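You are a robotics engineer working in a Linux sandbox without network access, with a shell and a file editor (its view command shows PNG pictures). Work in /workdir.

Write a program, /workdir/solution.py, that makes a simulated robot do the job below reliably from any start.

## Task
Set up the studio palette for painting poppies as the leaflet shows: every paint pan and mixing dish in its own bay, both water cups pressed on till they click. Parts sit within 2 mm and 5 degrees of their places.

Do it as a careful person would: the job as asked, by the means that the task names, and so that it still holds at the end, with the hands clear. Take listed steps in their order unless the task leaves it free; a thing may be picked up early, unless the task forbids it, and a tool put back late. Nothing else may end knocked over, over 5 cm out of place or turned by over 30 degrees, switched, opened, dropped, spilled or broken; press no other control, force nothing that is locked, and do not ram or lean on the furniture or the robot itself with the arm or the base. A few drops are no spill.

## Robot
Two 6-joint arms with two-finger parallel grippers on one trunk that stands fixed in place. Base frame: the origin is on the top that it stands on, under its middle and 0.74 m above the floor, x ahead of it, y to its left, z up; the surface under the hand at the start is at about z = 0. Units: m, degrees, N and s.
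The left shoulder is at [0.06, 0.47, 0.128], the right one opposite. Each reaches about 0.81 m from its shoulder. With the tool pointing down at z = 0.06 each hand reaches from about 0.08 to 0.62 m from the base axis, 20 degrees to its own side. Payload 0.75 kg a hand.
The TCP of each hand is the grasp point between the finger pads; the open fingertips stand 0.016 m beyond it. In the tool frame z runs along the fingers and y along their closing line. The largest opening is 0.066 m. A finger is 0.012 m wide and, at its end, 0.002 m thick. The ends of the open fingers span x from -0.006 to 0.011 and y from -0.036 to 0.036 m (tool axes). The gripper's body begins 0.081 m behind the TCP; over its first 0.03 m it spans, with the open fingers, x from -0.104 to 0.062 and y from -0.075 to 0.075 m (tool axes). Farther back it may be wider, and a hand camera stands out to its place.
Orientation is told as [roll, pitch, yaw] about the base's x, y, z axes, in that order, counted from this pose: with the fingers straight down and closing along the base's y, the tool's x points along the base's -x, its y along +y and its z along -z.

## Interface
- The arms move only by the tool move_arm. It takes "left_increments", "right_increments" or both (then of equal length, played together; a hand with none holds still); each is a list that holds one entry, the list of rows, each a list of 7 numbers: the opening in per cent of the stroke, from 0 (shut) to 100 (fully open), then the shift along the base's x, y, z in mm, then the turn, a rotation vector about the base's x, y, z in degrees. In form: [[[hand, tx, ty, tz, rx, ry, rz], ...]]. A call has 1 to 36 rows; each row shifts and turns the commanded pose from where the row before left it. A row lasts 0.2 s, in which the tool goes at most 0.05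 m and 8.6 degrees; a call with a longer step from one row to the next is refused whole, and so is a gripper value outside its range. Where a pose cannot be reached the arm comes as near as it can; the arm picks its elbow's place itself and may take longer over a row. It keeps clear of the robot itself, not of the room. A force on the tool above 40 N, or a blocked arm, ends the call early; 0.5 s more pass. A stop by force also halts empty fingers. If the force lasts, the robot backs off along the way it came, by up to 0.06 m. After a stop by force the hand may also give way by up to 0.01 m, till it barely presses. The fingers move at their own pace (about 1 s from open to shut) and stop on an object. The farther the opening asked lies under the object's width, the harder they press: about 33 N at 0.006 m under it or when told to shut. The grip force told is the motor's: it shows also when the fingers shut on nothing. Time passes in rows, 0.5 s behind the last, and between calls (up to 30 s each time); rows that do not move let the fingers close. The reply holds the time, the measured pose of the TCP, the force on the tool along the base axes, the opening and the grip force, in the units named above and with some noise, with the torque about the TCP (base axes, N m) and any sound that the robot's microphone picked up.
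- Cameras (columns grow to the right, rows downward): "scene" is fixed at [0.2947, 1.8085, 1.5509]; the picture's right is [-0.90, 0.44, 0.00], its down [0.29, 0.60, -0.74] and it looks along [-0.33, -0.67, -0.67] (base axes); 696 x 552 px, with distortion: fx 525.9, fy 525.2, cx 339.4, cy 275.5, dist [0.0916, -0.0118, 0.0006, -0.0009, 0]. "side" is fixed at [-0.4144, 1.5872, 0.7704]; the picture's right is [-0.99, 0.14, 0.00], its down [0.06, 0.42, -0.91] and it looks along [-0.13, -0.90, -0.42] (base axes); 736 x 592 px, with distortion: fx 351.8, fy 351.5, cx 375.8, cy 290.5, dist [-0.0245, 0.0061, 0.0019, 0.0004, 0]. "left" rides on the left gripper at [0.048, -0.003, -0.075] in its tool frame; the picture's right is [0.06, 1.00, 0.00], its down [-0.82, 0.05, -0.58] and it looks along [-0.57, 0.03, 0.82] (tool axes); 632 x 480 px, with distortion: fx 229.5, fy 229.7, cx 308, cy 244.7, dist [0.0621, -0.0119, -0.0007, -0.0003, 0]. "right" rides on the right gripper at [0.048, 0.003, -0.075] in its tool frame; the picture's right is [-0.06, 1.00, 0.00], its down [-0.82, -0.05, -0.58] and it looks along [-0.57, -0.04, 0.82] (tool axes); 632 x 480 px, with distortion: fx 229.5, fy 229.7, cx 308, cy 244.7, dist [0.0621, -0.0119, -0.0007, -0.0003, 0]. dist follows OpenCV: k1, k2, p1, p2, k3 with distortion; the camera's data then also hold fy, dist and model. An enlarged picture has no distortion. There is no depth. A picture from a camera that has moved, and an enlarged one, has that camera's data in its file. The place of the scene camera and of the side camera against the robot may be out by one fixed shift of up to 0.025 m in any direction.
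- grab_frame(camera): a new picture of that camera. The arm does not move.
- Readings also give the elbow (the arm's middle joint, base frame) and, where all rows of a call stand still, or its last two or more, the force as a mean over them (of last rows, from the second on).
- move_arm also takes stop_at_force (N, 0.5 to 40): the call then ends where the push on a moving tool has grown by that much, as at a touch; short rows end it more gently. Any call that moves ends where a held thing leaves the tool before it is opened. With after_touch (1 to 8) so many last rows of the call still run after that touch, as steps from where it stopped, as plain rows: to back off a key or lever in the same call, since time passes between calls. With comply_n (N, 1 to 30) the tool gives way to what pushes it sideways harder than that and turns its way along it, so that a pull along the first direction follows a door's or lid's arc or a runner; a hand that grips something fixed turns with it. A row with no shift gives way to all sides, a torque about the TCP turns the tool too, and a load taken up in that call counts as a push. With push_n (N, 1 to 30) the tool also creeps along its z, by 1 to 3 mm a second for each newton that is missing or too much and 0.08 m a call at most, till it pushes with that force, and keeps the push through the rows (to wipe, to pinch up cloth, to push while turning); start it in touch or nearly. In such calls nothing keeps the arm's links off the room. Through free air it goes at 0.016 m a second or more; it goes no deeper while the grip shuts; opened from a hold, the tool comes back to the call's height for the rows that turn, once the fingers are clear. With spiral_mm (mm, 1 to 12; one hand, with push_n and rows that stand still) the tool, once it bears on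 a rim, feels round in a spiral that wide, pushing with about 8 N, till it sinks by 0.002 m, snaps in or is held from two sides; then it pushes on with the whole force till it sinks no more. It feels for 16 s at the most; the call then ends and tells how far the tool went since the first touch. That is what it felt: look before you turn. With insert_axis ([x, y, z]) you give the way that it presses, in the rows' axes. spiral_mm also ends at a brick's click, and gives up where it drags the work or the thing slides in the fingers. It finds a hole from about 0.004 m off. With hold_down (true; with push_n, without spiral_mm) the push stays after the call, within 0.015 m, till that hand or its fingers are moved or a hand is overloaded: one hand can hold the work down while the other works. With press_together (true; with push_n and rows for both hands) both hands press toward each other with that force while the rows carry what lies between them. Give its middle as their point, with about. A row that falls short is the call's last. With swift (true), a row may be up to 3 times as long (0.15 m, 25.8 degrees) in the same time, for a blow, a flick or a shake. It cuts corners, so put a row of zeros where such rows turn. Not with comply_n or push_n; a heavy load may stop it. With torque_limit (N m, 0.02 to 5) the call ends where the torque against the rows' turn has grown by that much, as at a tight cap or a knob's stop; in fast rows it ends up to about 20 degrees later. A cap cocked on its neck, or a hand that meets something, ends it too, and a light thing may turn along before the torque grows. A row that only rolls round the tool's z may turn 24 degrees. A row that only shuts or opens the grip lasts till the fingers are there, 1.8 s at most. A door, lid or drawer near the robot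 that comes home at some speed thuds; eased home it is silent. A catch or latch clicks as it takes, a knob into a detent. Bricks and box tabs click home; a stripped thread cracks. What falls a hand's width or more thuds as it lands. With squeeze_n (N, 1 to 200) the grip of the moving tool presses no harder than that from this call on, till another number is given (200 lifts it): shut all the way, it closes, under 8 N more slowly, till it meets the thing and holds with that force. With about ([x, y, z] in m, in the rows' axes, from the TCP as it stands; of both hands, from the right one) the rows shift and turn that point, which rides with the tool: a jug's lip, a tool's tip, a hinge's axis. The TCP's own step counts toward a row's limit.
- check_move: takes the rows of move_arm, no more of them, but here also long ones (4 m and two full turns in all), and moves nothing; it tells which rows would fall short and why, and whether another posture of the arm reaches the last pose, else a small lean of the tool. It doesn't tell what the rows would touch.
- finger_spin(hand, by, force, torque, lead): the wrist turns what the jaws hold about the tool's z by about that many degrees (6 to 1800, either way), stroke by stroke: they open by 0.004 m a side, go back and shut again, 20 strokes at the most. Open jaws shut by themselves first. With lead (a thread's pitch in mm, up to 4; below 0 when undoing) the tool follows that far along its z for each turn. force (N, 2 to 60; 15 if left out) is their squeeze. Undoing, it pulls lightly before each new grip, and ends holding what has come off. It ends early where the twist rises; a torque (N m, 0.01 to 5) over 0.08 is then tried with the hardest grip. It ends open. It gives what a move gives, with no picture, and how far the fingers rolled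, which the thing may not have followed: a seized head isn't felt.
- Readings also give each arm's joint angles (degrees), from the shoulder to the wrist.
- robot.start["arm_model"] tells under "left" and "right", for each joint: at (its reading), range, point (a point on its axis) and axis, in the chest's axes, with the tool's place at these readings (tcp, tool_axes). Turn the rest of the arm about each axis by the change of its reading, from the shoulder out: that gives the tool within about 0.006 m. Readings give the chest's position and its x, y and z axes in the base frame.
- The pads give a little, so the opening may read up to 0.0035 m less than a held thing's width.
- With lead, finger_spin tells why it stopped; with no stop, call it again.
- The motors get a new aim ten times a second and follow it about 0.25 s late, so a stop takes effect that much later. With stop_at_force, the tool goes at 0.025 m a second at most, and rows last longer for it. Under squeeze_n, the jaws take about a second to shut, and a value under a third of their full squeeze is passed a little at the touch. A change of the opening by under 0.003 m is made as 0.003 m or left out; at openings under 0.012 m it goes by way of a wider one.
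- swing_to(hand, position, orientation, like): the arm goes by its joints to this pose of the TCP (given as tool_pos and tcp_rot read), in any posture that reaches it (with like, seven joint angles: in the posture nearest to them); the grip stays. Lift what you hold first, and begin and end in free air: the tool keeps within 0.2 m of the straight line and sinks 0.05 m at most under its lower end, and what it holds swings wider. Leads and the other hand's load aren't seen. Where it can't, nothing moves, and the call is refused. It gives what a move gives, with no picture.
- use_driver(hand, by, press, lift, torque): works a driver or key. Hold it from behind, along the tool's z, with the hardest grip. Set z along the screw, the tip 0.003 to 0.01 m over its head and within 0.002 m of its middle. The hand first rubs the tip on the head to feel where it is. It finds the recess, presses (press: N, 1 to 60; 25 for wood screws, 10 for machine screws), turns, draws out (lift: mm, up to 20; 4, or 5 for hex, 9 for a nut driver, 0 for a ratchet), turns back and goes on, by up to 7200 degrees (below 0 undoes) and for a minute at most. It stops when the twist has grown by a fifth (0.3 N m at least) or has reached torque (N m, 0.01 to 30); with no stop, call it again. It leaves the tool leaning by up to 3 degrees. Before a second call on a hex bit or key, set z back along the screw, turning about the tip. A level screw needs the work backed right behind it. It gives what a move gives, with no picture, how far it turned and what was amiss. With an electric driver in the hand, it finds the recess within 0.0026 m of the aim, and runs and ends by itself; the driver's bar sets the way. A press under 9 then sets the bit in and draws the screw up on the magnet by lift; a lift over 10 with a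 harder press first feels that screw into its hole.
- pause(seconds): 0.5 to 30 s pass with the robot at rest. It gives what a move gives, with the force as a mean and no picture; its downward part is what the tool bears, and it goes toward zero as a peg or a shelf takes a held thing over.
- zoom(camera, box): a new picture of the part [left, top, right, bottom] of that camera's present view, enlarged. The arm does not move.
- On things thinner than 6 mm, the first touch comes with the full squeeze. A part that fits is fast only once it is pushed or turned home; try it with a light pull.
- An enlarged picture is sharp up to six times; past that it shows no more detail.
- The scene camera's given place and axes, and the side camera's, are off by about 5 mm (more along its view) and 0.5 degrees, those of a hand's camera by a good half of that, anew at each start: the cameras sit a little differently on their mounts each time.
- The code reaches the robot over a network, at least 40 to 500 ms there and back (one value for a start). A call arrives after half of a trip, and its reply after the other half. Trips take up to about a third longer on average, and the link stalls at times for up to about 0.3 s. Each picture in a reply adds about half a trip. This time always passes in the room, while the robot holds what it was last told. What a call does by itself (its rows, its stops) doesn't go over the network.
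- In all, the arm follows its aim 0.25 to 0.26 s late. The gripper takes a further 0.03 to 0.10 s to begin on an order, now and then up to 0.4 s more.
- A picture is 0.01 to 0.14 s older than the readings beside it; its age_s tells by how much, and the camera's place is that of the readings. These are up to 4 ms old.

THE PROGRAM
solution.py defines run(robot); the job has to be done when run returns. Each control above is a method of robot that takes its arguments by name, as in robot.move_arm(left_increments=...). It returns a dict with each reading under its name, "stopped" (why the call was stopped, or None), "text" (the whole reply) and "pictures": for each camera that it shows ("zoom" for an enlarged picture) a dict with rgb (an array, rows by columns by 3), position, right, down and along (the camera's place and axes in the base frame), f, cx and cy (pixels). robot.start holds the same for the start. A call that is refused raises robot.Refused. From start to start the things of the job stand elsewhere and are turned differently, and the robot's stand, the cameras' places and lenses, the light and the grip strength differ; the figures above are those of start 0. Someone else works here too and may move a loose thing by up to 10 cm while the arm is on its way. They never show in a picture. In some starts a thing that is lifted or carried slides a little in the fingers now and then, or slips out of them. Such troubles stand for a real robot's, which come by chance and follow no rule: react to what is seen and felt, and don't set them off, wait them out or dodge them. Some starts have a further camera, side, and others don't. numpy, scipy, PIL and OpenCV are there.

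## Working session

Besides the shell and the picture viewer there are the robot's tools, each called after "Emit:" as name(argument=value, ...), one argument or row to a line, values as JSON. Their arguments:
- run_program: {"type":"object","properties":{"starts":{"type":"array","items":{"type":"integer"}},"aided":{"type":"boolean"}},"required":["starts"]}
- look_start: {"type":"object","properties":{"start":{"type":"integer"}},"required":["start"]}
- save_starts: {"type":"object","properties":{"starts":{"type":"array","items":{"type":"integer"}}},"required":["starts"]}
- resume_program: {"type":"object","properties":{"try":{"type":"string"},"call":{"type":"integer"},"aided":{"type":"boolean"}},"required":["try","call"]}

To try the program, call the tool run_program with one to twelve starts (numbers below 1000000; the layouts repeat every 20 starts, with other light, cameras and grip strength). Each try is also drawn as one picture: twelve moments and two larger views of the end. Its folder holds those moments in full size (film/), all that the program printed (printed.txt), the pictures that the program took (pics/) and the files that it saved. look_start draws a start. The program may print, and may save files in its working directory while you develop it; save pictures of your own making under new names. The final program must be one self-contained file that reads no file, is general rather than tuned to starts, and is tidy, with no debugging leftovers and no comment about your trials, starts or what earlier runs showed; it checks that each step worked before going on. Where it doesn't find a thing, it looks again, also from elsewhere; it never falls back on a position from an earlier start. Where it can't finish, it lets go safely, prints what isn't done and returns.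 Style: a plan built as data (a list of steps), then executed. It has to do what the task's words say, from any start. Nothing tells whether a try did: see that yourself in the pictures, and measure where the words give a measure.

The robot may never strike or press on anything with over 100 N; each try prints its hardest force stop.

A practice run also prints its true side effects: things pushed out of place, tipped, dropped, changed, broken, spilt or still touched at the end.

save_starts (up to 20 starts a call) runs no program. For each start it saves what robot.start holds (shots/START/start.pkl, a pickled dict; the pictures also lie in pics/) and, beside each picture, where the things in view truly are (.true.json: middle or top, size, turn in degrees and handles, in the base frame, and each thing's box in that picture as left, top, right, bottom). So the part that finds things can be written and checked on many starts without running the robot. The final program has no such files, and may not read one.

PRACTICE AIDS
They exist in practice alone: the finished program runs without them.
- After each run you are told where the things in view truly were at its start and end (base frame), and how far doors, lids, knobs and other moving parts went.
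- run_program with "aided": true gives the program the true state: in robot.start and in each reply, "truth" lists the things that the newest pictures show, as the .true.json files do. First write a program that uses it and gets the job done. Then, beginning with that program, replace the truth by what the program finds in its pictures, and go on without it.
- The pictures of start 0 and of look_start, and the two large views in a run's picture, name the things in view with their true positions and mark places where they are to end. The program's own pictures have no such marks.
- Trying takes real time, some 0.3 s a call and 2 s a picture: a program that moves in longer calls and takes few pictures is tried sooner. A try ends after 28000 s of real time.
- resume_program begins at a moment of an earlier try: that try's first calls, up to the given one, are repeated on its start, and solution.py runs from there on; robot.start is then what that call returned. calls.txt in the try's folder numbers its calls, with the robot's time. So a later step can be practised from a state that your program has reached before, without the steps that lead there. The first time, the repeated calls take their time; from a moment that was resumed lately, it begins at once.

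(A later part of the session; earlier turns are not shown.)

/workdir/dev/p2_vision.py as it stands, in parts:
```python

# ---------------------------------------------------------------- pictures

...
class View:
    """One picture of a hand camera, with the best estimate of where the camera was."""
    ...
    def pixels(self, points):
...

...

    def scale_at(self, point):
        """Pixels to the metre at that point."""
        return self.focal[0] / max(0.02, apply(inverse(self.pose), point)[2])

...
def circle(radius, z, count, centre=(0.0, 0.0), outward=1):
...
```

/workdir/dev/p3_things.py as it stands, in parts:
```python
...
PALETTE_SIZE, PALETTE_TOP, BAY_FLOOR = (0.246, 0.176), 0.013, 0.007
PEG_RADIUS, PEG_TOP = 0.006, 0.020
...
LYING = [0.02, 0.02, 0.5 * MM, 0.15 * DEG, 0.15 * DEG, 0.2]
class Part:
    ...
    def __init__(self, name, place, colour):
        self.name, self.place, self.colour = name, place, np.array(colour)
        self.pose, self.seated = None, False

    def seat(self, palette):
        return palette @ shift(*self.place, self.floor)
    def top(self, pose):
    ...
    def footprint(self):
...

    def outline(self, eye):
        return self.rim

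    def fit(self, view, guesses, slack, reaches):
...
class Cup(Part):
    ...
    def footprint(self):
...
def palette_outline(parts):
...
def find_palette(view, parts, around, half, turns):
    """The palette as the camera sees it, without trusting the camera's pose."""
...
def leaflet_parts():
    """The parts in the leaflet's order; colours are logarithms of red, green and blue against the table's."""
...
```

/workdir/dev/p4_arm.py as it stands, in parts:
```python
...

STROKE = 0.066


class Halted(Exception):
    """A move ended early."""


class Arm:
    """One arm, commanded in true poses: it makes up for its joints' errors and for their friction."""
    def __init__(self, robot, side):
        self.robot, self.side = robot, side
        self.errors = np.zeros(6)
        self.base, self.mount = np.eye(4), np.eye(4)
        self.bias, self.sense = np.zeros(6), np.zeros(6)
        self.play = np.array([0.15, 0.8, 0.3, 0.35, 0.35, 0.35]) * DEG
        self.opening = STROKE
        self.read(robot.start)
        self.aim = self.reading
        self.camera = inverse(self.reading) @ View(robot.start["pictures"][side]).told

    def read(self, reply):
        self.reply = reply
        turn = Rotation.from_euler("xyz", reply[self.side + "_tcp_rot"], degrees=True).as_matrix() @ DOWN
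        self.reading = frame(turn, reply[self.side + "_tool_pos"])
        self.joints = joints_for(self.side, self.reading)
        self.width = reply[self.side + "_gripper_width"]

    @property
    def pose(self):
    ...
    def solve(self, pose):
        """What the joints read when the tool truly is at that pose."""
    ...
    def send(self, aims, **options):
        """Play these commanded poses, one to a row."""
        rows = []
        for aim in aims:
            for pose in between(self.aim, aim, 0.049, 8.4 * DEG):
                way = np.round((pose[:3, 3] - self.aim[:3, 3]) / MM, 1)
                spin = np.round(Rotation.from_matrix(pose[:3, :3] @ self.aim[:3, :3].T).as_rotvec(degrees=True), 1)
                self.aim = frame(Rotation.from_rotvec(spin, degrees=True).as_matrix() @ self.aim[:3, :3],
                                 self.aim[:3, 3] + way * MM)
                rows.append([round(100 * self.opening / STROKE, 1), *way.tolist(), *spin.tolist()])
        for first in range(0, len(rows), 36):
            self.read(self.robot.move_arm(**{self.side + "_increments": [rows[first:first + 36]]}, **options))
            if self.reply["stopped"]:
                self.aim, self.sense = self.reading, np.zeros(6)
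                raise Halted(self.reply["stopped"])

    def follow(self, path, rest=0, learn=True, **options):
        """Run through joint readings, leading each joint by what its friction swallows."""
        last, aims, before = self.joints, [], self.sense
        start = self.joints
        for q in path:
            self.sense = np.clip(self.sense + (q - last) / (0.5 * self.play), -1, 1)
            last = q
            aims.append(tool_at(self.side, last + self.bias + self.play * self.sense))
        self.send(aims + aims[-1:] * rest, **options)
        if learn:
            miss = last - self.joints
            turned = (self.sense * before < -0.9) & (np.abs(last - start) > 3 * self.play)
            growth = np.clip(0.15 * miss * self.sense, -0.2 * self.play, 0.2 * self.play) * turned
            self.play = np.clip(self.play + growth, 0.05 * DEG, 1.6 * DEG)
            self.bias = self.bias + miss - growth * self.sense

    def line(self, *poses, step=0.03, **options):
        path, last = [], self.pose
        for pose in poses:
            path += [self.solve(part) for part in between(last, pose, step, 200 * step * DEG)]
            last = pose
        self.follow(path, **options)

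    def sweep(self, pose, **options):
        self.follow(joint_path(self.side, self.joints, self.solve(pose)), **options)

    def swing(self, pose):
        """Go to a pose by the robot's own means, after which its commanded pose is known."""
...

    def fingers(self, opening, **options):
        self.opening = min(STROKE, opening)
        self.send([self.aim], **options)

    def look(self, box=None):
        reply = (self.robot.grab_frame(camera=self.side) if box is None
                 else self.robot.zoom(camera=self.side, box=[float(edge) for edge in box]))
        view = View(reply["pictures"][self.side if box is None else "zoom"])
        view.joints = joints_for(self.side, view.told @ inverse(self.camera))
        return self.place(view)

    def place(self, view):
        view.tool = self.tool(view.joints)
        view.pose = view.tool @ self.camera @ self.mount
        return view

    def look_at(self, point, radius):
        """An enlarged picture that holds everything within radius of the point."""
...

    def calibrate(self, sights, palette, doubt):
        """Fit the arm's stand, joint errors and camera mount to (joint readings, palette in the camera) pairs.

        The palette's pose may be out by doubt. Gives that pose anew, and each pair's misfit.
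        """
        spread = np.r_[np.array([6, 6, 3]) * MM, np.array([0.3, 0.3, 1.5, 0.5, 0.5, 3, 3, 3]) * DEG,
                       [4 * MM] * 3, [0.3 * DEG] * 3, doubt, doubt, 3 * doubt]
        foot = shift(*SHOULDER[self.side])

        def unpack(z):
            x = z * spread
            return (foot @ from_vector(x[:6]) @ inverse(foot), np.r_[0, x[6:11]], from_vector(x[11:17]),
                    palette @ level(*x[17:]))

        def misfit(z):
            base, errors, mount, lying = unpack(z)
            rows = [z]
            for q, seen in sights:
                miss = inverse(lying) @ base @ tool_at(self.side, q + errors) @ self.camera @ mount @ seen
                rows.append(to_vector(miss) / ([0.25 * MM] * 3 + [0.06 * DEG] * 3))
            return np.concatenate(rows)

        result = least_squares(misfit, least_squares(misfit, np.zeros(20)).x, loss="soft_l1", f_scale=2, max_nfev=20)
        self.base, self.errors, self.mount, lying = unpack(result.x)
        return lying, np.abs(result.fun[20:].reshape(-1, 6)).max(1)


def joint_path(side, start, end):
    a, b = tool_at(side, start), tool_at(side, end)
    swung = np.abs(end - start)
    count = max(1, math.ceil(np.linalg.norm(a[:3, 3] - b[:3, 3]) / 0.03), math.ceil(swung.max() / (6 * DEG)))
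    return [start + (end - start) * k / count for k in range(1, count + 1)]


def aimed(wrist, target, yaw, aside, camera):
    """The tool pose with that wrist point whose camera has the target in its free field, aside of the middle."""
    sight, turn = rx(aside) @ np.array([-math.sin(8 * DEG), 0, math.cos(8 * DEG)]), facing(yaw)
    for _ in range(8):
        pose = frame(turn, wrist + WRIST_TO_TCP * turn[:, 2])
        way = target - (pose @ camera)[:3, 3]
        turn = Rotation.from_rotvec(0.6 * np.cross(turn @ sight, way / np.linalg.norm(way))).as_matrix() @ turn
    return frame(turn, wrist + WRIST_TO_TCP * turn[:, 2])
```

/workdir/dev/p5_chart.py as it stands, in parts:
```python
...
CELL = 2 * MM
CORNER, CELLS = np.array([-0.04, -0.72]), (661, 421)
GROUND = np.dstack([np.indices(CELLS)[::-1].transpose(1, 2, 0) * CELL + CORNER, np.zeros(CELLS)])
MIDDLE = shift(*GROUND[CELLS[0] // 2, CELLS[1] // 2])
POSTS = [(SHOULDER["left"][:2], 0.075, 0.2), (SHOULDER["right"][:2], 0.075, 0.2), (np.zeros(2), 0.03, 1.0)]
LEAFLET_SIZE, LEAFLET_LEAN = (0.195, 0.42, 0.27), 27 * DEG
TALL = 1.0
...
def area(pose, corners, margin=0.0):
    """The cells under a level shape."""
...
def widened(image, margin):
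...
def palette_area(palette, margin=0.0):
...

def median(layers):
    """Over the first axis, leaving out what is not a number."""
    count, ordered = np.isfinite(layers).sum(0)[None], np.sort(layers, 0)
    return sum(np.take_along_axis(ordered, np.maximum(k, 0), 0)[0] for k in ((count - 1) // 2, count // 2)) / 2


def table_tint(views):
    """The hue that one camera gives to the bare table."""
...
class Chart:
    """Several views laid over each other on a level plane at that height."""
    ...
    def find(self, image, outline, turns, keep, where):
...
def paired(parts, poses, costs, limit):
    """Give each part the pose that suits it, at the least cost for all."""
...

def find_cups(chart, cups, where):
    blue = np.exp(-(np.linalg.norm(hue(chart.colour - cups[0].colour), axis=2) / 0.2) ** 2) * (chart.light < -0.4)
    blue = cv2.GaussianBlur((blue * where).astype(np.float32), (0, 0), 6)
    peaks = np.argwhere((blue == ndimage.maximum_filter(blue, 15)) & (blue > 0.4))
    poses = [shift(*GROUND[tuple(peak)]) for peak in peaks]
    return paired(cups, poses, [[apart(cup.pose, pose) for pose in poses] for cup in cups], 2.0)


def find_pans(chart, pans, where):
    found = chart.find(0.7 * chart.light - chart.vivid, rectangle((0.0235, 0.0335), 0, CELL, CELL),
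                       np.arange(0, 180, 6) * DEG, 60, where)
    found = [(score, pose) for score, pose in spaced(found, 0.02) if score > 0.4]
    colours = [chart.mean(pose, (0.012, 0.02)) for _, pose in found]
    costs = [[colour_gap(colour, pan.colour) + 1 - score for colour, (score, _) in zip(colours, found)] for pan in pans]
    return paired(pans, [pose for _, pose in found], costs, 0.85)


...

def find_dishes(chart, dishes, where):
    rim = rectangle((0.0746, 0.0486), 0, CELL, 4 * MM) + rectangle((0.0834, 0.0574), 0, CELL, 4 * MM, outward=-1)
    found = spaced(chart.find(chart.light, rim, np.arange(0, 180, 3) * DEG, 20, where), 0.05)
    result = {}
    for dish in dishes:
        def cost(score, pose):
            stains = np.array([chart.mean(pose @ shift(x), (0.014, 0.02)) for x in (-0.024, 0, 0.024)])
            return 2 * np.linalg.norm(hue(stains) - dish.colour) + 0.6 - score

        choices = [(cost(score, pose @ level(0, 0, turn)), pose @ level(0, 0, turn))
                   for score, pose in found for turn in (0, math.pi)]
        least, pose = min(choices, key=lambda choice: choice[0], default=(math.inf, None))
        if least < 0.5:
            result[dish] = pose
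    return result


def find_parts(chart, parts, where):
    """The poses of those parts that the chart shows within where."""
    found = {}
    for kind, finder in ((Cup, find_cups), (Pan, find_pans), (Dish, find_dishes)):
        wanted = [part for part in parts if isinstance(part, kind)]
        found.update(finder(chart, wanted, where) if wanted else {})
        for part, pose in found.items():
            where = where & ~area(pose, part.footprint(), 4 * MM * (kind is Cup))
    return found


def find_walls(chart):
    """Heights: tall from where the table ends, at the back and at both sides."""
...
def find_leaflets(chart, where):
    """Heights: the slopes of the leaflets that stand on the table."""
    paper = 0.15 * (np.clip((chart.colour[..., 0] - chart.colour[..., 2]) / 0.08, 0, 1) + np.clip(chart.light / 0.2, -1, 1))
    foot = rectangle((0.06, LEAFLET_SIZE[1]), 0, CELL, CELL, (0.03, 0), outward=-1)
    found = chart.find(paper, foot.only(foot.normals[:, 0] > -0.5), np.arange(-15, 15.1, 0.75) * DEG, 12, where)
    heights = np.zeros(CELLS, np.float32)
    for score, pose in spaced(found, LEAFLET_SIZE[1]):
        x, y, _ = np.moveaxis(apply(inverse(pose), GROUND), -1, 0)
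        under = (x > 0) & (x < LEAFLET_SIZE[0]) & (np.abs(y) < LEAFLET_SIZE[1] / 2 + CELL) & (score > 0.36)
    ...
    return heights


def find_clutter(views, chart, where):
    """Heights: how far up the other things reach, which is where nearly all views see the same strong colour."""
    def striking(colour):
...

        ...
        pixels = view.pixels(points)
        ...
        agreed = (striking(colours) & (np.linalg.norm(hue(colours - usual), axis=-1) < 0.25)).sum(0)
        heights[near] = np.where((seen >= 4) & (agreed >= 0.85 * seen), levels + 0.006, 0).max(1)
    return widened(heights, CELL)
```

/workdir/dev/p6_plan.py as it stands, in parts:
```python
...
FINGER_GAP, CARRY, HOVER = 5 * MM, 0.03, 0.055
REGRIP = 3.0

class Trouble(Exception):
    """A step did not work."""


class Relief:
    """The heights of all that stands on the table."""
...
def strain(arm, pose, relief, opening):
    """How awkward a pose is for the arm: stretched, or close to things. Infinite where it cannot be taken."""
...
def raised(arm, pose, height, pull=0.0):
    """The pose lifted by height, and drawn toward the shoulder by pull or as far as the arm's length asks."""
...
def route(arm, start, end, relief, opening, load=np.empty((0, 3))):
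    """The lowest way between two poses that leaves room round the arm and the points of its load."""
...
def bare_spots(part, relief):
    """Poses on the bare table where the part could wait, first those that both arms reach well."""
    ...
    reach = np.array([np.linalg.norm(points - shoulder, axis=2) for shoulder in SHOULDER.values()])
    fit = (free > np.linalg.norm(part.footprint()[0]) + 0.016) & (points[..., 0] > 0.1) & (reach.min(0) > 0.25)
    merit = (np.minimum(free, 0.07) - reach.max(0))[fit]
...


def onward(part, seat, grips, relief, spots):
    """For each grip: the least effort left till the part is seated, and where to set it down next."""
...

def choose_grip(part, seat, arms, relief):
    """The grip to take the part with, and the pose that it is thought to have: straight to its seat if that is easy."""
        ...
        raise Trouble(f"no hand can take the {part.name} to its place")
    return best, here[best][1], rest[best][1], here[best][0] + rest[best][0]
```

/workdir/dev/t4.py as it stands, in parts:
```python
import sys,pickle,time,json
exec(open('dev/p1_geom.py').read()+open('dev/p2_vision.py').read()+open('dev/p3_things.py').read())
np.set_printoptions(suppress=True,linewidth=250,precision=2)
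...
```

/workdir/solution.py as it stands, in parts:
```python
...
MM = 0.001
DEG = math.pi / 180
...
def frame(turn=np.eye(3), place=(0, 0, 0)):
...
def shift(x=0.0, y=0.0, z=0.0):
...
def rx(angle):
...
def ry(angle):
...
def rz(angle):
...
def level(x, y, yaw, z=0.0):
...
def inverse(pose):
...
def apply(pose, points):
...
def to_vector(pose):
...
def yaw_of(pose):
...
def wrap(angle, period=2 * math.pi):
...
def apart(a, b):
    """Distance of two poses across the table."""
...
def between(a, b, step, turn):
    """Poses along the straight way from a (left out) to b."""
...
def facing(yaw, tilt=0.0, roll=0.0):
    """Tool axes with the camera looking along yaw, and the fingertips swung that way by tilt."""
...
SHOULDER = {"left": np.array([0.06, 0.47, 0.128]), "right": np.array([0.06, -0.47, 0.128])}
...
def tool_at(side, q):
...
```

```bash
cd /workdir; python3 - <<'E'
p='dev/p4_arm.py'; s=open(p).read()
s=s.replace('''STROKE = 0.066


class Halted(Exception):
    """A move ended early."""
''','''STROKE = 0.066
STIFFNESS = np.array([100, 230, 300, 78, 37, 10])


class Trouble(Exception):
    """A step did not work."""
''')
s=s.replace("raise Halted(self.reply[\"stopped\"])","raise Trouble(self.reply[\"stopped\"])")
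s=s.replace('''        self.opening = STROKE
        self.read(robot.start)''','''        self.opening, self.tint, self.sounds = STROKE, np.zeros(3), []
        self.read(robot.start)''')
s=s.replace('''        self.width = reply[self.side + "_gripper_width"]
''','''        self.width = reply[self.side + "_gripper_width"]
        self.sounds.append(str(reply.get("heard", "")))
''')
s=s.replace('''    def follow(self, path, rest=0, learn=True, **options):
        """Run through joint readings, leading each joint by what its friction swallows."""
        last, aims, before = self.joints, [], self.sense
        start = self.joints
        for q in path:
            self.sense = np.clip(self.sense + (q - last) / (0.5 * self.play), -1, 1)
            last = q
            aims.append(tool_at(self.side, last + self.bias + self.play * self.sense))
        self.send(aims + aims[-1:] * rest, **options)
        if learn:''','''    def follow(self, path, rest=2, touching=False, load=0.0):
        """Run through joint readings, leading each joint by what its friction and a downward push swallow.

        A move that touches nothing teaches how the joints lag.
        """
        start = last = self.joints
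        aims, before = [], self.sense
        for q in path:
            self.sense = np.clip(self.sense + (q - last) / (0.5 * self.play), -1, 1)
            last = q
            aims.append(tool_at(self.side, q + self.bias + self.play * self.sense + load * self.give(q)))
        self.send(aims + aims[-1:] * rest)
        if not touching:''')
s=s.replace('''    def line(self, *poses''','''    def give(self, q):
        """How far each joint yields to one newton with which the tool pushes down."""
        levers = [(self.tool(q)[2, 3] - self.tool(q + 1e-4 * axis)[2, 3]) / 1e-4 for axis in np.eye(6)]
        return levers / STIFFNESS

    def line(self, *poses''')
s=s.replace('''    def sweep(self, pose, **options):
        self.follow(joint_path(self.side, self.joints, self.solve(pose)), **options)
''','''    def sweep(self, pose):
        """Go to a pose with all joints turning evenly."""
        start, way = self.joints, self.solve(pose) - self.joints
        count = math.ceil(max(np.linalg.norm((pose - self.pose)[:3, 3]) / 0.03, np.abs(way).max() / (6 * DEG)))
        self.follow([start + way * k / count for k in range(1, count + 1)])
''')
a=s.index("def joint_path"); b=s.index("def aimed")
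s=s[:a]+s[b:]
s=s.replace('''        view = View(reply["pictures"][self.side if box is None else "zoom"])''','''        view = View(reply["pictures"][self.side if box is None else "zoom"], masked=box is None)''')
s=s.replace('''        view.tool = self.tool(view.joints)
''','''        view.tool, view.tint = self.tool(view.joints), self.tint
''')
s=s.replace('''    def fingers(self, opening, **options):
        self.opening = min(STROKE, opening)
        self.send([self.aim], **options)
''','''    def fingers(self, opening, **options):
        self.opening = min(STROKE, opening)
        self.send([self.aim] * 4, **options)
''')
s+='''

def eyeing(eye, target, yaw, camera):
    """The tool pose that puts the camera at eye, with the target in its free field."""
    turn = Rotation.align_vectors([target - eye], [facing(yaw) @ SIGHT])[0].as_matrix() @ facing(yaw)
    return frame(turn, eye - turn @ camera[:3, 3])
'''
s=s.replace("sight, turn = rx(aside) @ np.array([-math.sin(8 * DEG), 0, math.cos(8 * DEG)]), facing(yaw)","sight, turn = rx(aside) @ SIGHT, facing(yaw)")
s=s.replace("STIFFNESS = np","SIGHT = np.array([-math.sin(8 * DEG), 0, math.cos(8 * DEG)])\nSTIFFNESS = np",1)
open(p,'w').write(s)

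p='dev/p6_plan.py'; s=open(p).read()
s=s.replace('''class Trouble(Exception):
    """A step did not work."""


''','')
s=s.replace("    return best, here[best][1], rest[best][1], here[best][0] + rest[best][0]","    return best, here[best][1], grips")
open(p,'w').write(s)

p='dev/p2_vision.py'; s=open(p).read()
s=s.replace('''    def scale_at(self, point):''','''    def hide(self, points):
        """Take what lies behind the solid with these corners as hidden."""
        if apply(inverse(self.pose), points)[:, 2].min() > 0.005:
            mask = np.zeros(self.clear.shape, np.uint8)
            cv2.fillConvexPoly(mask, cv2.convexHull(self.pixels(points).round().astype(np.int32)), 1)
            self.clear &= cv2.dilate(mask, np.ones((7, 7), np.uint8)) == 0

    def scale_at(self, point):''')
open(p,'w').write(s)

p='dev/p3_things.py'; s=open(p).read()
s=s.replace('''    def outline(self, eye):
        return self.rim
''','''    def corners(self, pose):
        return apply(pose, np.r_[self.footprint(), self.footprint() + [0, 0, self.size[2]]])

    def outline(self, eye):
        return self.rim
''')
open(p,'w').write(s)

p='dev/p5_chart.py'; s=open(p).read()
s=s.replace("CORNER, CELLS = np.array([-0.04, -0.72]), (661, 421)","CORNER, CELLS = np.array([-0.04, -0.8]), (801, 421)")
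s=s.replace('''POSTS = [(SHOULDER["left"][:2], 0.075, 0.2), (SHOULDER["right"][:2], 0.075, 0.2), (np.zeros(2), 0.03, 1.0)]
''','')
s=s.replace('''def median(layers):''','''def robot_heights():
    """The arms' feet with their plates, and the pole between them."""
    heights = np.zeros(CELLS, np.float32)
    for foot, steps in ((SHOULDER["left"], ((0.115, 0.012), (0.075, 0.2))), (SHOULDER["right"], ((0.115, 0.012), (0.075, 0.2))),
                        (np.zeros(3), ((0.06, 0.03), (0.03, TALL)))):
        for radius, height in steps:
            heights[np.linalg.norm((GROUND - foot)[..., :2], axis=2) < radius] = height
    return heights


def median(layers):''')
s=s.replace('''        heights[near] = np.where((seen >= 4) & (agreed >= 0.85 * seen), levels + 0.006, 0).max(1)
    return widened(heights, CELL)''','''        heights[near] = np.where((seen >= 4) & (agreed >= 0.85 * seen), levels + 0.006, 0).max(1)
    return np.maximum(widened(heights, CELL), feet * np.float32(0.012))''')
s=s.replace("""        x, y, _ = np.moveaxis(apply(inverse(pose), GROUND), -1, 0)""","""        x, y, _ = np.moveaxis(apply(inverse(pose), GROUND) + [CELL, 0, 0], -1, 0)""")
open(p,'w').write(s)
E
cat > dev/p7_job.py <<'E'


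# ---------------------------------------------------------------- the job

PARKED = (0.33, 0.44, 0, 0)
LOOKOUTS = [(0.36, 0.15, 0, 0), (0.47, 0.2, 0, 15), (0.46, 0.4, 0, 15), (0.34, 0.44, -90, -12),
            (0.34, 0.27, -90, 0), (0.32, 0.1, -90, 0), (0.17, 0.2, 0, -5), (0.28, 0.44, 0, -12)]
STANCES = [(0.16, 0, 0.40, 0, 0), (0.12, 8, 0.36, 55, 15), (0.10, -8, 0.36, -55, -15), (0.27, 0, 0.36, -35, 10),
           (0.27, -12, 0.34, 35, -15), (0.08, 0, 0.34, 100, 0), (0.2, -20, 0.40, -90, 0)]
IN_HAND = [3 * MM, 3 * MM, 3 * MM, 3 * DEG, 3 * DEG, 3 * DEG]
RIM = PALETTE_TOP - BAY_FLOOR


def lookout(arm, x, y, yaw, tilt):
    """A pose high over the table, given for the left arm and mirrored for the right."""
    sign = np.sign(SHOULDER[arm.side][1])
    return frame(facing(sign * yaw * DEG, tilt * DEG), (x, sign * y, 0.3))


def stance(arm, palette, back, swing, height, yaw, aside):
    """A pose that shows the palette, with the wrist that far short of it, swung aside and at that height."""
    shoulder = SHOULDER[arm.side]
    way, sign = palette[:3, 3] - shoulder, np.sign(shoulder[1])
    bearing = math.atan2(way[1], way[0])
    out = np.clip(math.hypot(way[0], way[1]) - back, 0.25, math.sqrt(0.575 ** 2 - (height - shoulder[2]) ** 2))
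    wrist = shoulder + rz(bearing - sign * swing * DEG) @ [out, 0, height - shoulder[2]]
    return aimed(wrist, palette[:3, 3], bearing + sign * yaw * DEG, sign * aside * DEG, arm.camera)


def flat(pose, z=0.0):
    return level(pose[0, 3], pose[1, 3], yaw_of(pose), z)


class Hold:
    """A part in a hand: inside is the part's pose in the tool frame."""

    def __init__(self, part, grip, inside):
        self.part, self.grip, self.arm, self.inside = part, grip, grip.arm, inside
        self.first = self.seen = None

    @property
    def pose(self):
        return self.arm.pose @ self.inside

    def tool(self, pose):
        return pose @ inverse(self.inside)

    def bring(self, *poses, **options):
        self.arm.line(*map(self.tool, poses), **options)

    def off(self, pose):
        """Where the part is, counted from that pose."""
        return (inverse(pose) @ self.pose)[:3, 3]

    def look(self):
        return self.arm.look_at(self.part.top(self.pose), self.part.radius + 0.012)

    def memorise(self, lying):
        """See how the part lies between the fingers, while it still stands at that height."""
        view = self.look()
        fit = self.part.fit(view, [flat(self.pose, lying)], LYING, [3 * MM, 2 * MM, MM, 0.5 * MM])
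        if fit.share < 0.5:
            raise Trouble(f"the {self.part.name} is not seen between the fingers")
        self.first = self.inside = inverse(view.tool) @ fit.pose
        self.seen = inverse(view.tool) @ self.part.fit(view, [fit.pose], IN_HAND, [MM, 0.5 * MM]).pose

    def check(self):
        """See whether the part has slid in the fingers since."""
        view = self.look()
        start = view.tool @ self.inside @ inverse(self.first) @ self.seen
        guesses = [shift(z=-drop) @ start for drop in (0, 3 * MM, 6 * MM)]
        fit = self.part.fit(view, guesses, IN_HAND, [3 * MM, 2 * MM, MM, 0.5 * MM])
        if fit.share < 0.5:
            raise Trouble(f"the {self.part.name} is not seen between the fingers")
        self.inside = inverse(view.tool) @ fit.pose @ inverse(self.seen) @ self.first


class Job:
    def __init__(self, robot):
        self.arms = [Arm(robot, side) for side in ("right", "left")]
        self.parts, self.palette, self.fixed = leaflet_parts(), None, robot_heights()
        self.busy = self.hold = None

    # ---- moving

    def relief(self, without=None):
        heights = np.maximum(self.fixed, palette_area(self.palette) * np.float32(PALETTE_TOP))
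        for part in self.parts:
            if isinstance(part, Cup):
                heights[area(part.seat(self.palette), circle(PEG_RADIUS, 0, 8).points)] = PEG_TOP
        for part in self.parts:
            if part is not without and part.pose is not None:
                heights = np.maximum(heights, area(part.pose, part.footprint()) * np.float32(part.top(part.pose)[2]))
        return Relief(heights)

    def travel(self, arm, pose):
        """Move a hand, with what it holds, after the other one has made room."""
        if self.busy not in (None, arm):
            self.travel(self.busy, lookout(self.busy, *PARKED))
        self.busy, part, load = arm, None, np.empty((0, 3))
        if self.hold:
            part, load = self.hold.part, apply(self.hold.inside, self.hold.part.footprint())
        way = route(arm, arm.pose, pose, self.relief(part), round(max(arm.width, arm.opening), 3), load)
        arm.follow([arm.solve(step) for step in way])

    # ---- finding things

    def get_bearings(self):
        """Find the palette, and learn from several looks at it where each hand and its camera truly are."""
        for arm in self.arms:
            arm.swing(lookout(arm, *PARKED))
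        views = {arm: [] for arm in self.arms}
        palettes = [self.learn(arm, views[arm]) for arm in self.arms]
        if apart(*palettes) > 0.035 or abs(wrap(yaw_of(palettes[0]) - yaw_of(palettes[1]))) > 5 * DEG:
            raise Trouble("the arms disagree about the palette")
        self.palette = flat(between(palettes[0], palettes[1], apart(*palettes) / 1.5 + 1e-9, math.pi)[0])
        for arm, palette in zip(self.arms, palettes):
            arm.base, arm.tint = self.palette @ inverse(palette) @ arm.base, table_tint(views[arm])
        self.chart([arm.place(view) for arm in self.arms for view in views[arm]])

    def learn(self, arm, views):
        """Calibrate one arm and take its share of the looks at the table. Gives the palette's pose as it sees it."""
        palette, sights = None, []
        for place in LOOKOUTS:
            arm.sweep(lookout(arm, *place))
            views.append(arm.look())
            if palette is None:
                fit = find_palette(views[-1], self.parts, shift(0.35), (0.25, 0.38), np.arange(0, 360, 4) * DEG)
                if fit.share > 0.8 and fit.count > 250:
                    palette, _ = arm.calibrate([(views[-1].joints, inverse(views[-1].pose) @ fit.pose)], flat(fit.pose))
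        if palette is None:
            raise Trouble("the palette is not in sight")
        for place in STANCES:
            arm.sweep(stance(arm, palette, *place))
            view = arm.look()
            views.append(view)
            fit = find_palette(view, self.parts, palette, (0.05, 0.05), np.arange(-12, 13, 3) * DEG)
            if fit.share > 0.85 and fit.count > 250:
                sights.append((view.joints, inverse(view.pose) @ fit.pose))
                palette, misfits = arm.calibrate(sights, palette)
        arm.sweep(lookout(arm, *PARKED))
        if len(sights) < 5 or misfits.max() > 8:
            raise Trouble("the looks at the palette do not agree")
        for view in views:
            arm.place(view)
        return palette

    def chart(self, views):
        """Find the walls, the leaflets, the parts and whatever else stands on the table."""
        table, own = Chart(views, 0), robot_heights()
        beside = ~palette_area(self.palette, 4 * MM) & (own == 0)
        room = np.maximum.reduce([own, find_walls(table), find_leaflets(table, beside)])
        self.fixed = room
        self.find_parts(views)
        where = beside & (widened(room, 0.01) == 0)
        for part in self.parts:
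            if part.pose is not None:
                where &= ~area(part.pose, part.footprint(), 0.012)
        clutter = find_clutter(views, table, where)
        self.fixed = np.maximum(room, clutter)
        tall = GROUND[(clutter > 0.08) & (np.abs(GROUND[..., 1]) < 0.55)]
        if len(tall):
            views = views + self.look_round(tall[np.argmin(np.abs(tall[:, 1]))] + [0, 0.04, 0.05], 0.13, 0.33, 6)
            self.fixed = np.maximum(room, find_clutter(views, Chart(views, 0), where))

    def look_round(self, point, radius, height, count):
        """Pictures of a point from a ring of places above it."""
        views, relief, looks = [], self.relief(), []
        for bearing in np.arange(count) * 2 * math.pi / count:
            eye = rz(bearing) @ [radius, 0, height] + point * [1, 1, 0]
            options = [(arm, raised(arm, eyeing(eye, point, yaw * DEG, arm.camera), 0))
                       for arm in self.arms for yaw in range(0, 360, 20)]
            costs = [strain(arm, pose, relief, STROKE) + abs(arm.solve(pose)[5]) / 2
                     + 30 * np.linalg.norm((pose @ arm.camera)[:3, 3] - eye) + (arm is not self.busy) / 2
                     for arm, pose in options]
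            if min(costs) < 6:
                looks.append(options[np.argmin(costs)])
        for arm, pose in sorted(looks, key=lambda look: look[0] is not self.busy):
            arm.opening = STROKE
            self.travel(arm, pose)
            views.append(arm.look())
        return views

    def find_parts(self, views):
        """Note where these views show the parts that are not yet seated. Gives those found."""
        loose = [part for part in self.parts if not part.seated]
        found = find_parts(Chart(views, 0.016), loose, ~palette_area(self.palette, 2 * MM) & (self.fixed < 0.05)
                           & (robot_heights() == 0), self.palette)
        for part, pose in found.items():
            part.pose = pose
        return found

    def search(self, part):
        """Look for a part, first round the place where it was last known, then over the whole table."""
        if part.pose is not None and part in self.find_parts(self.look_round(part.pose[:3, 3], 0.08, 0.3, 5)):
            return
        views, part.pose = [], None
        for arm, place in itertools.product(self.arms, LOOKOUTS):
            arm.opening = STROKE
            self.travel(arm, lookout(arm, *place))
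            views.append(arm.look())
        if part not in self.find_parts(views):
            raise Trouble(f"the {part.name} is not in sight")

    def watch_palette(self, arm):
        """Measure anew where the palette is. Gives how far it has moved."""
        view = arm.look()
        for part in self.parts:
            pose = self.hold.pose if self.hold and part is self.hold.part else part.pose
            if pose is not None:
                view.hide(part.corners(pose))
        outline = palette_outline(self.parts)
        fit = track(view, view.light, outline, self.palette, LYING, [4 * MM, 3 * MM, 2 * MM, MM, 0.6 * MM])
        if fit.share < 0.6 or fit.count < 30:
            raise Trouble("the palette is not where it was")
        moved, self.palette = apart(self.palette, fit.pose), flat(fit.pose)
        for part in self.parts:
            if part.seated:
                part.pose = part.seat(self.palette)
        return moved

    # ---- handling a part

    def seat(self, part):
        """Bring a part to its place on the palette, by way of the table where one grip cannot do it."""
        for _ in range(4):
            if part.pose is None:
                self.search(part)
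            grips = self.take(part)
            if self.deliver(grips):
                return self.inspect(part)
        raise Trouble(f"the {part.name} keeps coming back to the table")

    def take(self, part):
        """Pick the part up. Gives the grips that its way was planned with."""
        relief = self.relief(part)
        grip, pose, grips = choose_grip(part, part.seat(self.palette), self.arms, relief)
        arm = grip.arm
        arm.opening = grip.opening
        self.travel(arm, raised(arm, pose @ grip.tool, HOVER))
        view = arm.look_at(part.top(pose), part.radius + 0.025)
        fit = part.find(view, pose)
        if fit.share < 0.6:
            raise Trouble(f"the {part.name} is not where it was")
        part.pose = pose = flat(fit.pose, pose[2, 3])
        tool = pose @ grip.tool
        arm.line(shift(z=part.size[2] - part.tip + 0.01) @ tool, rest=1)
        arm.line(tool, step=0.007, touching=True)
        if np.linalg.norm((arm.pose - tool)[:3, 3]) > 3 * MM:
            raise Trouble(f"the fingers did not get down beside the {part.name}")
        arm.fingers(0, squeeze_n=part.squeeze)
        if not -4.5 * MM < arm.width - grip.width < 2 * MM:
            raise Trouble(f"the fingers did not close on the {part.name}")
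        self.hold = Hold(part, grip, inverse(arm.pose) @ pose)
        self.hold.memorise(pose[2, 3])
        arm.line(shift(z=CARRY) @ tool, step=0.01, rest=1)
        return grips

    def deliver(self, grips):
        """Carry the held part to its seat, or else to a bare spot nearer to it. Tells whether it was the seat."""
        hold = self.hold
        part, arm, relief = hold.part, hold.arm, self.relief(hold.part)
        effort, pose = onward(part, part.seat(self.palette), [hold.grip], relief, [])[hold.grip]
        if effort > REGRIP:
            effort, pose = onward(part, part.seat(self.palette), grips, relief, bare_spots(part, relief))[hold.grip]
        if effort == math.inf:
            raise Trouble(f"there is no place to take the {part.name} to")
        self.travel(arm, hold.tool(shift(z=CARRY) @ pose))
        hold.check()
        seating = pose[2, 3] > 0
        if seating:
            relative = inverse(self.palette) @ pose
            self.watch_palette(arm)
            pose = self.palette @ relative
            (self.press_on if isinstance(part, Cup) else self.ease_in)(hold, pose)
        else:
            self.set_down(hold, pose)
        self.release()
        return seating

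    def set_down(self, hold, pose):
        hold.bring(shift(z=8 * MM) @ pose, rest=1)
        hold.bring(pose, step=0.003, touching=True)
        if hold.off(pose)[2] > 3.5 * MM:
            raise Trouble(f"something lies under the {hold.part.name}")

    def ease_in(self, hold, seat):
        """Dip one corner into the bay, slide it against the bay's corner, and let the rest of the part follow."""
        size, relief = hold.part.size, self.relief(hold.part)

        def at(corner, ahead, height, dip=3.5 * MM):
            lean = ry(corner[0] * dip / size[0]) @ rx(-corner[1] * dip / size[1])
            return seat @ frame(lean, (*(ahead * np.array(corner)), height))

        corners = sorted(itertools.product((1, -1), (1, -1)), key=lambda corner: strain(
            hold.arm, hold.tool(at(corner, -MM, RIM)), relief, hold.grip.width))
        for corner in corners[:3]:
            hold.bring(at(corner, -2.5 * MM, RIM + 8 * MM), step=0.008)
            for ahead in (1.5 * MM, 3.5 * MM):
                hold.bring(at(corner, -2.5 * MM, RIM + 1.5 * MM), at(corner, ahead, RIM + 1.5 * MM),
                           at(corner, ahead, 3 * MM), step=0.002, touching=True)
                if hold.off(seat)[2] < RIM - 1.3 * MM:
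                    ahead = np.clip(hold.off(seat)[:2] * corner - 0.3 * MM, -2 * MM, 2 * MM)
                    hold.bring(at(corner, ahead, -0.5 * MM, 0), step=0.008, touching=True)
                    if hold.off(seat)[2] < 1.5 * MM:
                        return
        raise Trouble(f"the {hold.part.name} does not go into its bay")

    def press_on(self, hold, seat):
        """Lower a cup over its peg, and press harder and harder till it clicks."""
        for aside in ((0, 0), (1.5, 0), (-1.5, 0), (0, 1.5), (0, -1.5), (1.5, 1.5), (-1.5, -1.5), (1.5, -1.5), (-1.5, 1.5)):
            aim = seat @ shift(*np.multiply(aside, MM))
            for height in (15 * MM, 12 * MM, 9.5 * MM):
                hold.bring(shift(z=height) @ aim, step=0.006)
            hold.arm.sounds.clear()
            hold.bring(aim, step=0.003, touching=True)
            if hold.off(seat)[2] < 3.5 * MM:
                break
        else:
            raise Trouble(f"the {hold.part.name} does not find its peg")
        arm, joints = hold.arm, hold.arm.joints
        for load in (10, 15, 20, 25, 30, 35):
            if "snap" not in arm.sounds:
                arm.follow([joints], rest=3, touching=True, load=load)
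        clicked = "snap" in arm.sounds
        arm.follow([arm.joints], touching=True)
        if not clicked:
            raise Trouble(f"the {hold.part.name} does not click")

    def release(self):
        """Open the fingers a little and draw them up and away."""
        hold, arm = self.hold, self.hold.arm
        hold.part.pose, self.hold = flat(hold.pose, hold.part.floor * (hold.pose[2, 3] > 4 * MM)), None
        arm.fingers(hold.grip.width + 6 * MM)
        arm.line(shift(z=CARRY) @ arm.pose, raised(arm, arm.pose, HOVER), step=0.012)

    def inspect(self, part):
        """See that the part lies in its place."""
        arm = self.busy
        part.seated = True
        self.watch_palette(arm)
        seat = part.seat(self.palette)
        fit = part.find(arm.look_at(part.top(seat), part.radius + 0.02), seat)
        if fit.share < 0.6 or apart(fit.pose, seat) > 1.6 * MM:
            part.seated = False
            raise Trouble(f"the {part.name} does not lie in its place")
E
python3 - <<'E'
p='/workdir/dev/p4_arm.py'; s=open(p).read()
s=s.replace('''    def calibrate(self, sights, palette, doubt):
        """Fit the arm's stand, joint errors and camera mount to (joint readings, palette in the camera) pairs.

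        The palette's pose may be out by doubt. Gives that pose anew, and each pair's misfit.''','''    def calibrate(self, sights, palette):
        """Fit the arm's stand, joint errors and camera mount to (joint readings, palette in the camera) pairs.

        Gives the palette's pose anew, and each pair's misfit.''').replace("[0.3 * DEG] * 3, doubt, doubt, 3 * doubt]","[0.3 * DEG] * 3, 0.05, 0.05, 0.15]")
open(p,'w').write(s)
p='/workdir/dev/p5_chart.py'; s=open(p).read()
s=s.replace('''def find_cups(chart, cups, where):''','''def find_cups(chart, cups, where, palette):''').replace('''    return paired(cups, poses, [[apart(cup.pose, pose) for pose in poses] for cup in cups], 2.0)''','''    known = [cup.seat(palette) if cup.pose is None else cup.pose for cup in cups]
    return paired(cups, poses, [[apart(last, pose) ** 2 for pose in poses] for last in known], 2.0)''')
s=s.replace("def find_pans(chart, pans, where)","def find_pans(chart, pans, where, palette)").replace("def find_dishes(chart, dishes, where)","def find_dishes(chart, dishes, where, palette)").replace("def find_parts(chart, parts, where)","def find_parts(chart, parts, where, palette)").replace("finder(chart, wanted, where)","finder(chart, wanted, where, palette)")
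open(p,'w').write(s)
p='/workdir/dev/p3_things.py'; s=open(p).read()
s=s.replace("        self.pose, self.seated = None, False\n","        self.pose, self.seated = None, False\n        self.radius = np.linalg.norm(self.footprint()[0])\n")
open(p,'w').write(s)
p='/workdir/dev/p6_plan.py'; s=open(p).read()
s=s.replace("np.linalg.norm(part.footprint()[0]) + 0.016","part.radius + 0.016")
open(p,'w').write(s)
E
cat > dev/hooks.py <<'E'

# ---- development only
import pickle, time, traceback, builtins
LOG = []; TRACE = []
np.set_printoptions(suppress=True, linewidth=200)
def fmt(x):
    if isinstance(x, (np.ndarray, list, tuple)) and len(x) and isinstance(x[0], (float, np.floating)): return '[' + ' '.join(f'{v:.1f}' for v in x) + ']'
    return f'{x:.2f}' if isinstance(x, (float, np.floating)) else str(x)
def trace(*a): TRACE.append(f'{S.get("robot").n if S.get("robot") else 0:4d} ' + ' '.join(map(fmt, a)))
def note(*a): trace(*a); print(TRACE[-1])
def mmdeg(M): return to_vector(M) / ([MM] * 3 + [DEG] * 3)
S = {}
class Logged:
    def __init__(s, robot):
        s._r = robot; s.start = robot.start; s.Refused = robot.Refused; s.truth = {}; s.n = 0; s.pics = 0; S['robot'] = s
        for t in robot.start.get('truth') or []: s.truth[t['name']] = t
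    def __getattr__(s, name):
        def call(**k):
            r = getattr(s._r, name)(**k); s.n += 1; s.pics += len(r.get('pictures') or {}); s.last = r
            LOG.append(dict(n=s.n, name=name, k=k, r={a: b for a, b in r.items() if a not in ('pictures', 'text')}))
            if r.get('stopped'): note('STOPPED', r['stopped'], r['text'][:300].replace('\n', ' | '))
            if r.get('heard'): trace('heard', r['heard'])
            return r
        return call
def wrapm(cls, name, after):
    f = getattr(cls, name)
    def g(self, *a, **k):
        r = f(self, *a, **k); after(self, r, *a, **k); return r
    setattr(cls, name, g)
def wrapf(name, after):
    f = globals()[name]
    def g(*a, **k):
        r = f(*a, **k); after(r, *a, **k); return r
    globals()[name] = g
def _look(arm, v, box=None):
    r = S['robot'].last; p = dict(list(r['pictures'].values())[0]); ok, j = cv2.imencode('.png', p['rgb']); p['rgb'] = j.tobytes(); job = S['job']
    v.n = S['robot'].n; st = traceback.extract_stack(limit=7)
    LOG.append(dict(name='view', n=v.n, pic=p, zoom=box is not None, side=arm.side, pose=v.pose, tool=v.tool, joints=v.joints, tint=arm.tint, by=[f.name for f in st], truth=r.get('truth'),
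                    palette=job.palette, parts=[(q.pose, q.seated) for q in job.parts], hold=job.hold and (job.hold.part.name, job.hold.inside), cal=(arm.base, arm.errors, arm.mount, arm.camera)))
wrapm(Arm, 'look', _look)
def _fit(part, f, view, guesses, slack, reaches):
    trace('   fit', part.name, f.count, f.share, mmdeg(inverse(guesses[0]) @ f.pose)); LOG.append(dict(name='fit', n=getattr(view, 'n', 0), part=part.name, pose=f.pose, share=f.share, guesses=guesses, slack=slack))
wrapm(Part, 'fit', _fit)
def _bring(h, r, *poses, **k):
    trace('   bring', (inverse(poses[-1]) @ h.pose)[:3, 3] / MM, mmdeg(inverse(poses[-1]) @ h.pose)[3:], 'z', h.pose[2, 3] / MM - h.part.floor / MM, 'F', np.array(h.arm.reply[h.arm.side + '_force']))
wrapm(Hold, 'bring', _bring)
wrapm(Hold, 'memorise', lambda h, r, z: trace('  held', mmdeg(h.grip.tool @ h.inside), 'w', h.arm.width / MM))
wrapm(Hold, 'check', lambda h, r: trace('  slid', mmdeg(inverse(h.first) @ h.inside), 'w', h.arm.width / MM))
def _follow(a, r, path, rest=2, touching=False, load=0.0):
    e = a.pose[:3, 3] - a.tool(path[-1])[:3, 3]
    if load: trace('   load', load, e / MM, 'F', np.array(a.reply[a.side + '_force']), 'w', a.width / MM)
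    elif not touching and np.linalg.norm(e) > 4 * MM: trace('   MISS', a.side, e / MM, (a.joints - path[-1]) / DEG)
wrapm(Arm, 'follow', _follow)
wrapm(Arm, 'calibrate', lambda a, r, sights, pal: len(sights) > 4 and trace('cal', a.side, len(sights), r[1], a.errors / DEG, mmdeg(r[0])))
wrapf('choose_grip', lambda r, part, *a: trace('grip', part.name, r[0].arm.side, r[0].tilt, r[0].width / MM, r[0].plain, mmdeg(r[1])))
_track = track
def track(view, image, outline, pose, slack, reaches):
    f = _track(view, image, outline, pose, slack, reaches)
    if traceback.extract_stack(limit=2)[0].name in ('watch_palette',): trace('   palette', f.count, f.share, mmdeg(inverse(pose) @ f.pose))
    return f
def _parts(job, found, views):
    T = S['robot'].start.get('truth'); trace('found', len(found), 'of', sum(not p.seated for p in job.parts), 'in', len(views), [p.name for p in job.parts if not p.seated and p not in found])
wrapm(Job, 'find_parts', _parts)
wrapm(Job, 'chart', lambda job, r, views: LOG.append(dict(name='fixed', fixed=job.fixed.astype(np.float16), palette=job.palette, parts=[q.pose for q in job.parts])))
_init = Job.__init__
def __init(self, robot): S['job'] = self; _init(self, robot)
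Job.__init__ = __init
_trouble = Trouble.__init__
def __trouble(self, text): _trouble(self, text); note('TROUBLE', text)
Trouble.__init__ = __trouble
_run = run
def run(robot):
    robot = Logged(robot); t0 = time.time()
    try: _run(robot)
    except Exception: note(traceback.format_exc()[-900:])
    finally:
        note('END seated', sum(p.seated for p in S['job'].parts), 'pics', robot.pics, 't', robot.last.get('t'), 'real', time.time() - t0)
        pickle.dump(LOG, open('log.pkl', 'wb')); open('trace.txt', 'w').write('\n'.join(TRACE) + '\n')
E
cat > dev/p8_run.py <<'E'


def run(robot):
    job = Job(robot)
    job.get_bearings()
    for part in job.parts:
        job.seat(part)
    job.travel(job.busy, lookout(job.busy, *PARKED))
E
cat > dev/build.sh <<'E'
#!/bin/sh
cd /workdir; cat dev/p[0-9]_*.py "$@" > solution.py; python3 -m py_compile solution.py; python3 -m pyflakes solution.py 2>/dev/null | head
E
sh dev/build.sh dev/hooks.py; wc -l solution.py; python3 -c "import pyflakes" 
```

```text
1479 solution.pyTraceback (most recent call last):
  File "<string>", line 1, in <module>
    import pyflakes
ModuleNotFoundError: No module named 'pyflakes'
```

Emit:
run_program(
  starts=[8,6],
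  aided=true,
)

```text
start 8: the program ran to its end; ended at 236 s after 103 calls; force stops 0; side effects: none; picture: runs/014_start8/film.png
truly, at the start (base frame, m): studio palette middle [0.376, -0.011, 0.01], turned -90.0 degrees; scarlet paint pan middle [0.187, -0.064, 0.008], turned -152.0 degrees; rose paint pan middle [0.207, 0.007, 0.008], turned -20.0 degrees; sienna paint pan middle [0.496, 0.249, 0.008], turned -100.0 degrees; orange paint pan middle [0.456, -0.399, 0.008], turned 104.0 degrees; lemon paint pan middle [0.099, 0.119, 0.008], turned 73.0 degrees; grey paint pan middle [0.148, -0.312, 0.008], turned -99.0 degrees; ultramarine paint pan middle [0.361, -0.241, 0.008], turned -118.0 degrees; turquoise paint pan middle [0.237, 0.334, 0.008], turned 4.0 degrees; sap green paint pan middle [0.241, 0.199, 0.008], turned 138.0 degrees; violet paint pan middle [0.113, -0.135, 0.008], turned -17.0 degrees; plain mixing dish middle [0.332, 0.271, 0.008], turned 58.0 degrees; divided mixing dish middle [0.433, -0.29, 0.008], turned -96.0 degrees; clip-on water cup middle [0.196, -0.149, 0.019], turned -93.0 degrees; clip-on water cup middle [0.221, 0.073, 0.019], turned 174.0 degrees; palette leaflet middle [0.593, -0.034, 0.133], turned -89.0 degrees
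truly, at the end (base frame, m): studio palette middle [0.375, -0.011, 0.01], turned -89.0 degrees; scarlet paint pan middle [0.437, 0.088, 0.015], turned 90.0 degrees; rose paint pan middle [0.207, 0.007, 0.008], turned -20.0 degrees; sienna paint pan middle [0.496, 0.249, 0.008], turned -100.0 degrees; orange paint pan middle [0.456, -0.399, 0.008], turned 104.0 degrees; lemon paint pan middle [0.099, 0.119, 0.008], turned 73.0 degrees; grey paint pan middle [0.148, -0.312, 0.008], turned -99.0 degrees; ultramarine paint pan middle [0.361, -0.241, 0.008], turned -118.0 degrees; turquoise paint pan middle [0.237, 0.334, 0.008], turned 4.0 degrees; sap green paint pan middle [0.241, 0.199, 0.008], turned 138.0 degrees; violet paint pan middle [0.113, -0.135, 0.008], turned -17.0 degrees; plain mixing dish middle [0.332, 0.271, 0.008], turned 58.0 degrees; divided mixing dish middle [0.433, -0.29, 0.008], turned -96.0 degrees; clip-on water cup middle [0.196, -0.149, 0.019], turned -93.0 degrees; clip-on water cup middle [0.221, 0.073, 0.019], turned 174.0 degrees; palette leaflet middle [0.593, -0.034, 0.133], turned -89.0 degrees
 103 TROUBLE the fingers did not get down beside the rose pan
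 103 Traceback (most recent call last):
  File "solution.py", line 1475, in run
    try: _run(robot)
         ~~~~^^^^^^^
  File "solution.py", line 1400, in run
    job.seat(part)
    ~~~~~~~~^^^^^^
  File "solution.py", line 1276, in seat
    grips = self.take(part)
  File "solution.py", line 1297, in take
    raise Trouble(f"the fingers did not get down beside the {part.name}")
<run_path>.Trouble: the fingers did not get down beside the rose pan

 103 END seated 1 pics 42 t 236.40 real 154.54

start 6: the program ran to its end; ended at 339 s after 140 calls; force stops 0; side effects: pan brown is still touched; picture: runs/014_start6/film.png
truly, at the start (base frame, m): studio palette middle [0.309, 0.02, 0.01], turned -2.0 degrees; scarlet paint pan middle [0.329, -0.165, 0.008], turned 46.0 degrees; rose paint pan middle [0.454, 0.371, 0.008], turned -101.0 degrees; sienna paint pan middle [0.193, 0.261, 0.008], turned 97.0 degrees; orange paint pan middle [0.402, -0.245, 0.008], turned -84.0 degrees; lemon paint pan middle [0.238, 0.169, 0.008], turned 146.0 degrees; grey paint pan middle [0.147, -0.326, 0.008], turned -175.0 degrees; ultramarine paint pan middle [0.189, -0.153, 0.008], turned -139.0 degrees; turquoise paint pan middle [0.35, 0.352, 0.008], turned 124.0 degrees; sap green paint pan middle [0.449, 0.296, 0.008], turned -11.0 degrees; violet paint pan middle [0.332, -0.229, 0.008], turned 130.0 degrees; plain mixing dish middle [0.458, 0.194, 0.008], turned -1.0 degrees; divided mixing dish middle [0.509, -0.351, 0.008], turned 137.0 degrees; clip-on water cup middle [0.608, 0.266, 0.019], turned 155.0 degrees; clip-on water cup middle [0.145, -0.22, 0.019], turned 140.0 degrees; palette leaflet middle [0.642, -0.015, 0.133], turned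 -90.0 degrees
truly, at the end (base frame, m): studio palette middle [0.309, 0.02, 0.01], turned -2.0 degrees; scarlet paint pan middle [0.212, 0.085, 0.015], turned 178.0 degrees; rose paint pan middle [0.248, 0.084, 0.015], turned -2.0 degrees; sienna paint pan middle [0.285, 0.084, 0.021], turned -3.0 degrees; orange paint pan middle [0.402, -0.245, 0.008], turned -84.0 degrees; lemon paint pan middle [0.238, 0.169, 0.008], turned 146.0 degrees; grey paint pan middle [0.147, -0.326, 0.008], turned -175.0 degrees; ultramarine paint pan middle [0.189, -0.153, 0.008], turned -139.0 degrees; turquoise paint pan middle [0.35, 0.352, 0.008], turned 124.0 degrees; sap green paint pan middle [0.449, 0.296, 0.008], turned -11.0 degrees; violet paint pan middle [0.332, -0.229, 0.008], turned 130.0 degrees; plain mixing dish middle [0.458, 0.194, 0.008], turned -1.0 degrees; divided mixing dish middle [0.509, -0.351, 0.008], turned 137.0 degrees; clip-on water cup middle [0.608, 0.266, 0.019], turned 155.0 degrees; clip-on water cup middle [0.145, -0.22, 0.019], turned 140.0 degrees; palette leaflet middle [0.642, -0.015, 0.133], turned -90.0 degrees
 140 TROUBLE the sienna pan does not go into its bay
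 140 Traceback (most recent call last):
  File "solution.py", line 1475, in run
    try: _run(robot)
         ~~~~^^^^^^^
  File "solution.py", line 1400, in run
    job.seat(part)
    ~~~~~~~~^^^^^^
  File "solution.py", line 1277, in seat
    if self.deliver(grips):
       ~~~~~~~~~~~~^^^^^^^
  File "solution.py", line 1322, in deliver
    (self.press_on if isinstance(part, Cup) else self.ease_in)(hold, pose)
    ~~~~~~~~~~~~~~~~~~~~~~~~~~~~~~~~~~~~~~~~~~~~~~~~~~~~~~~~~~^^^^^^^^^^^^
  File "solution.py", line 1354, in ease_in
    raise Trouble(f"the {hold.part.name} does not go into its bay")
<run_path>.Trouble: the sienna pan does not go into its bay

 140 END seated 2 pics 51 t 338.40 real 209.61
```

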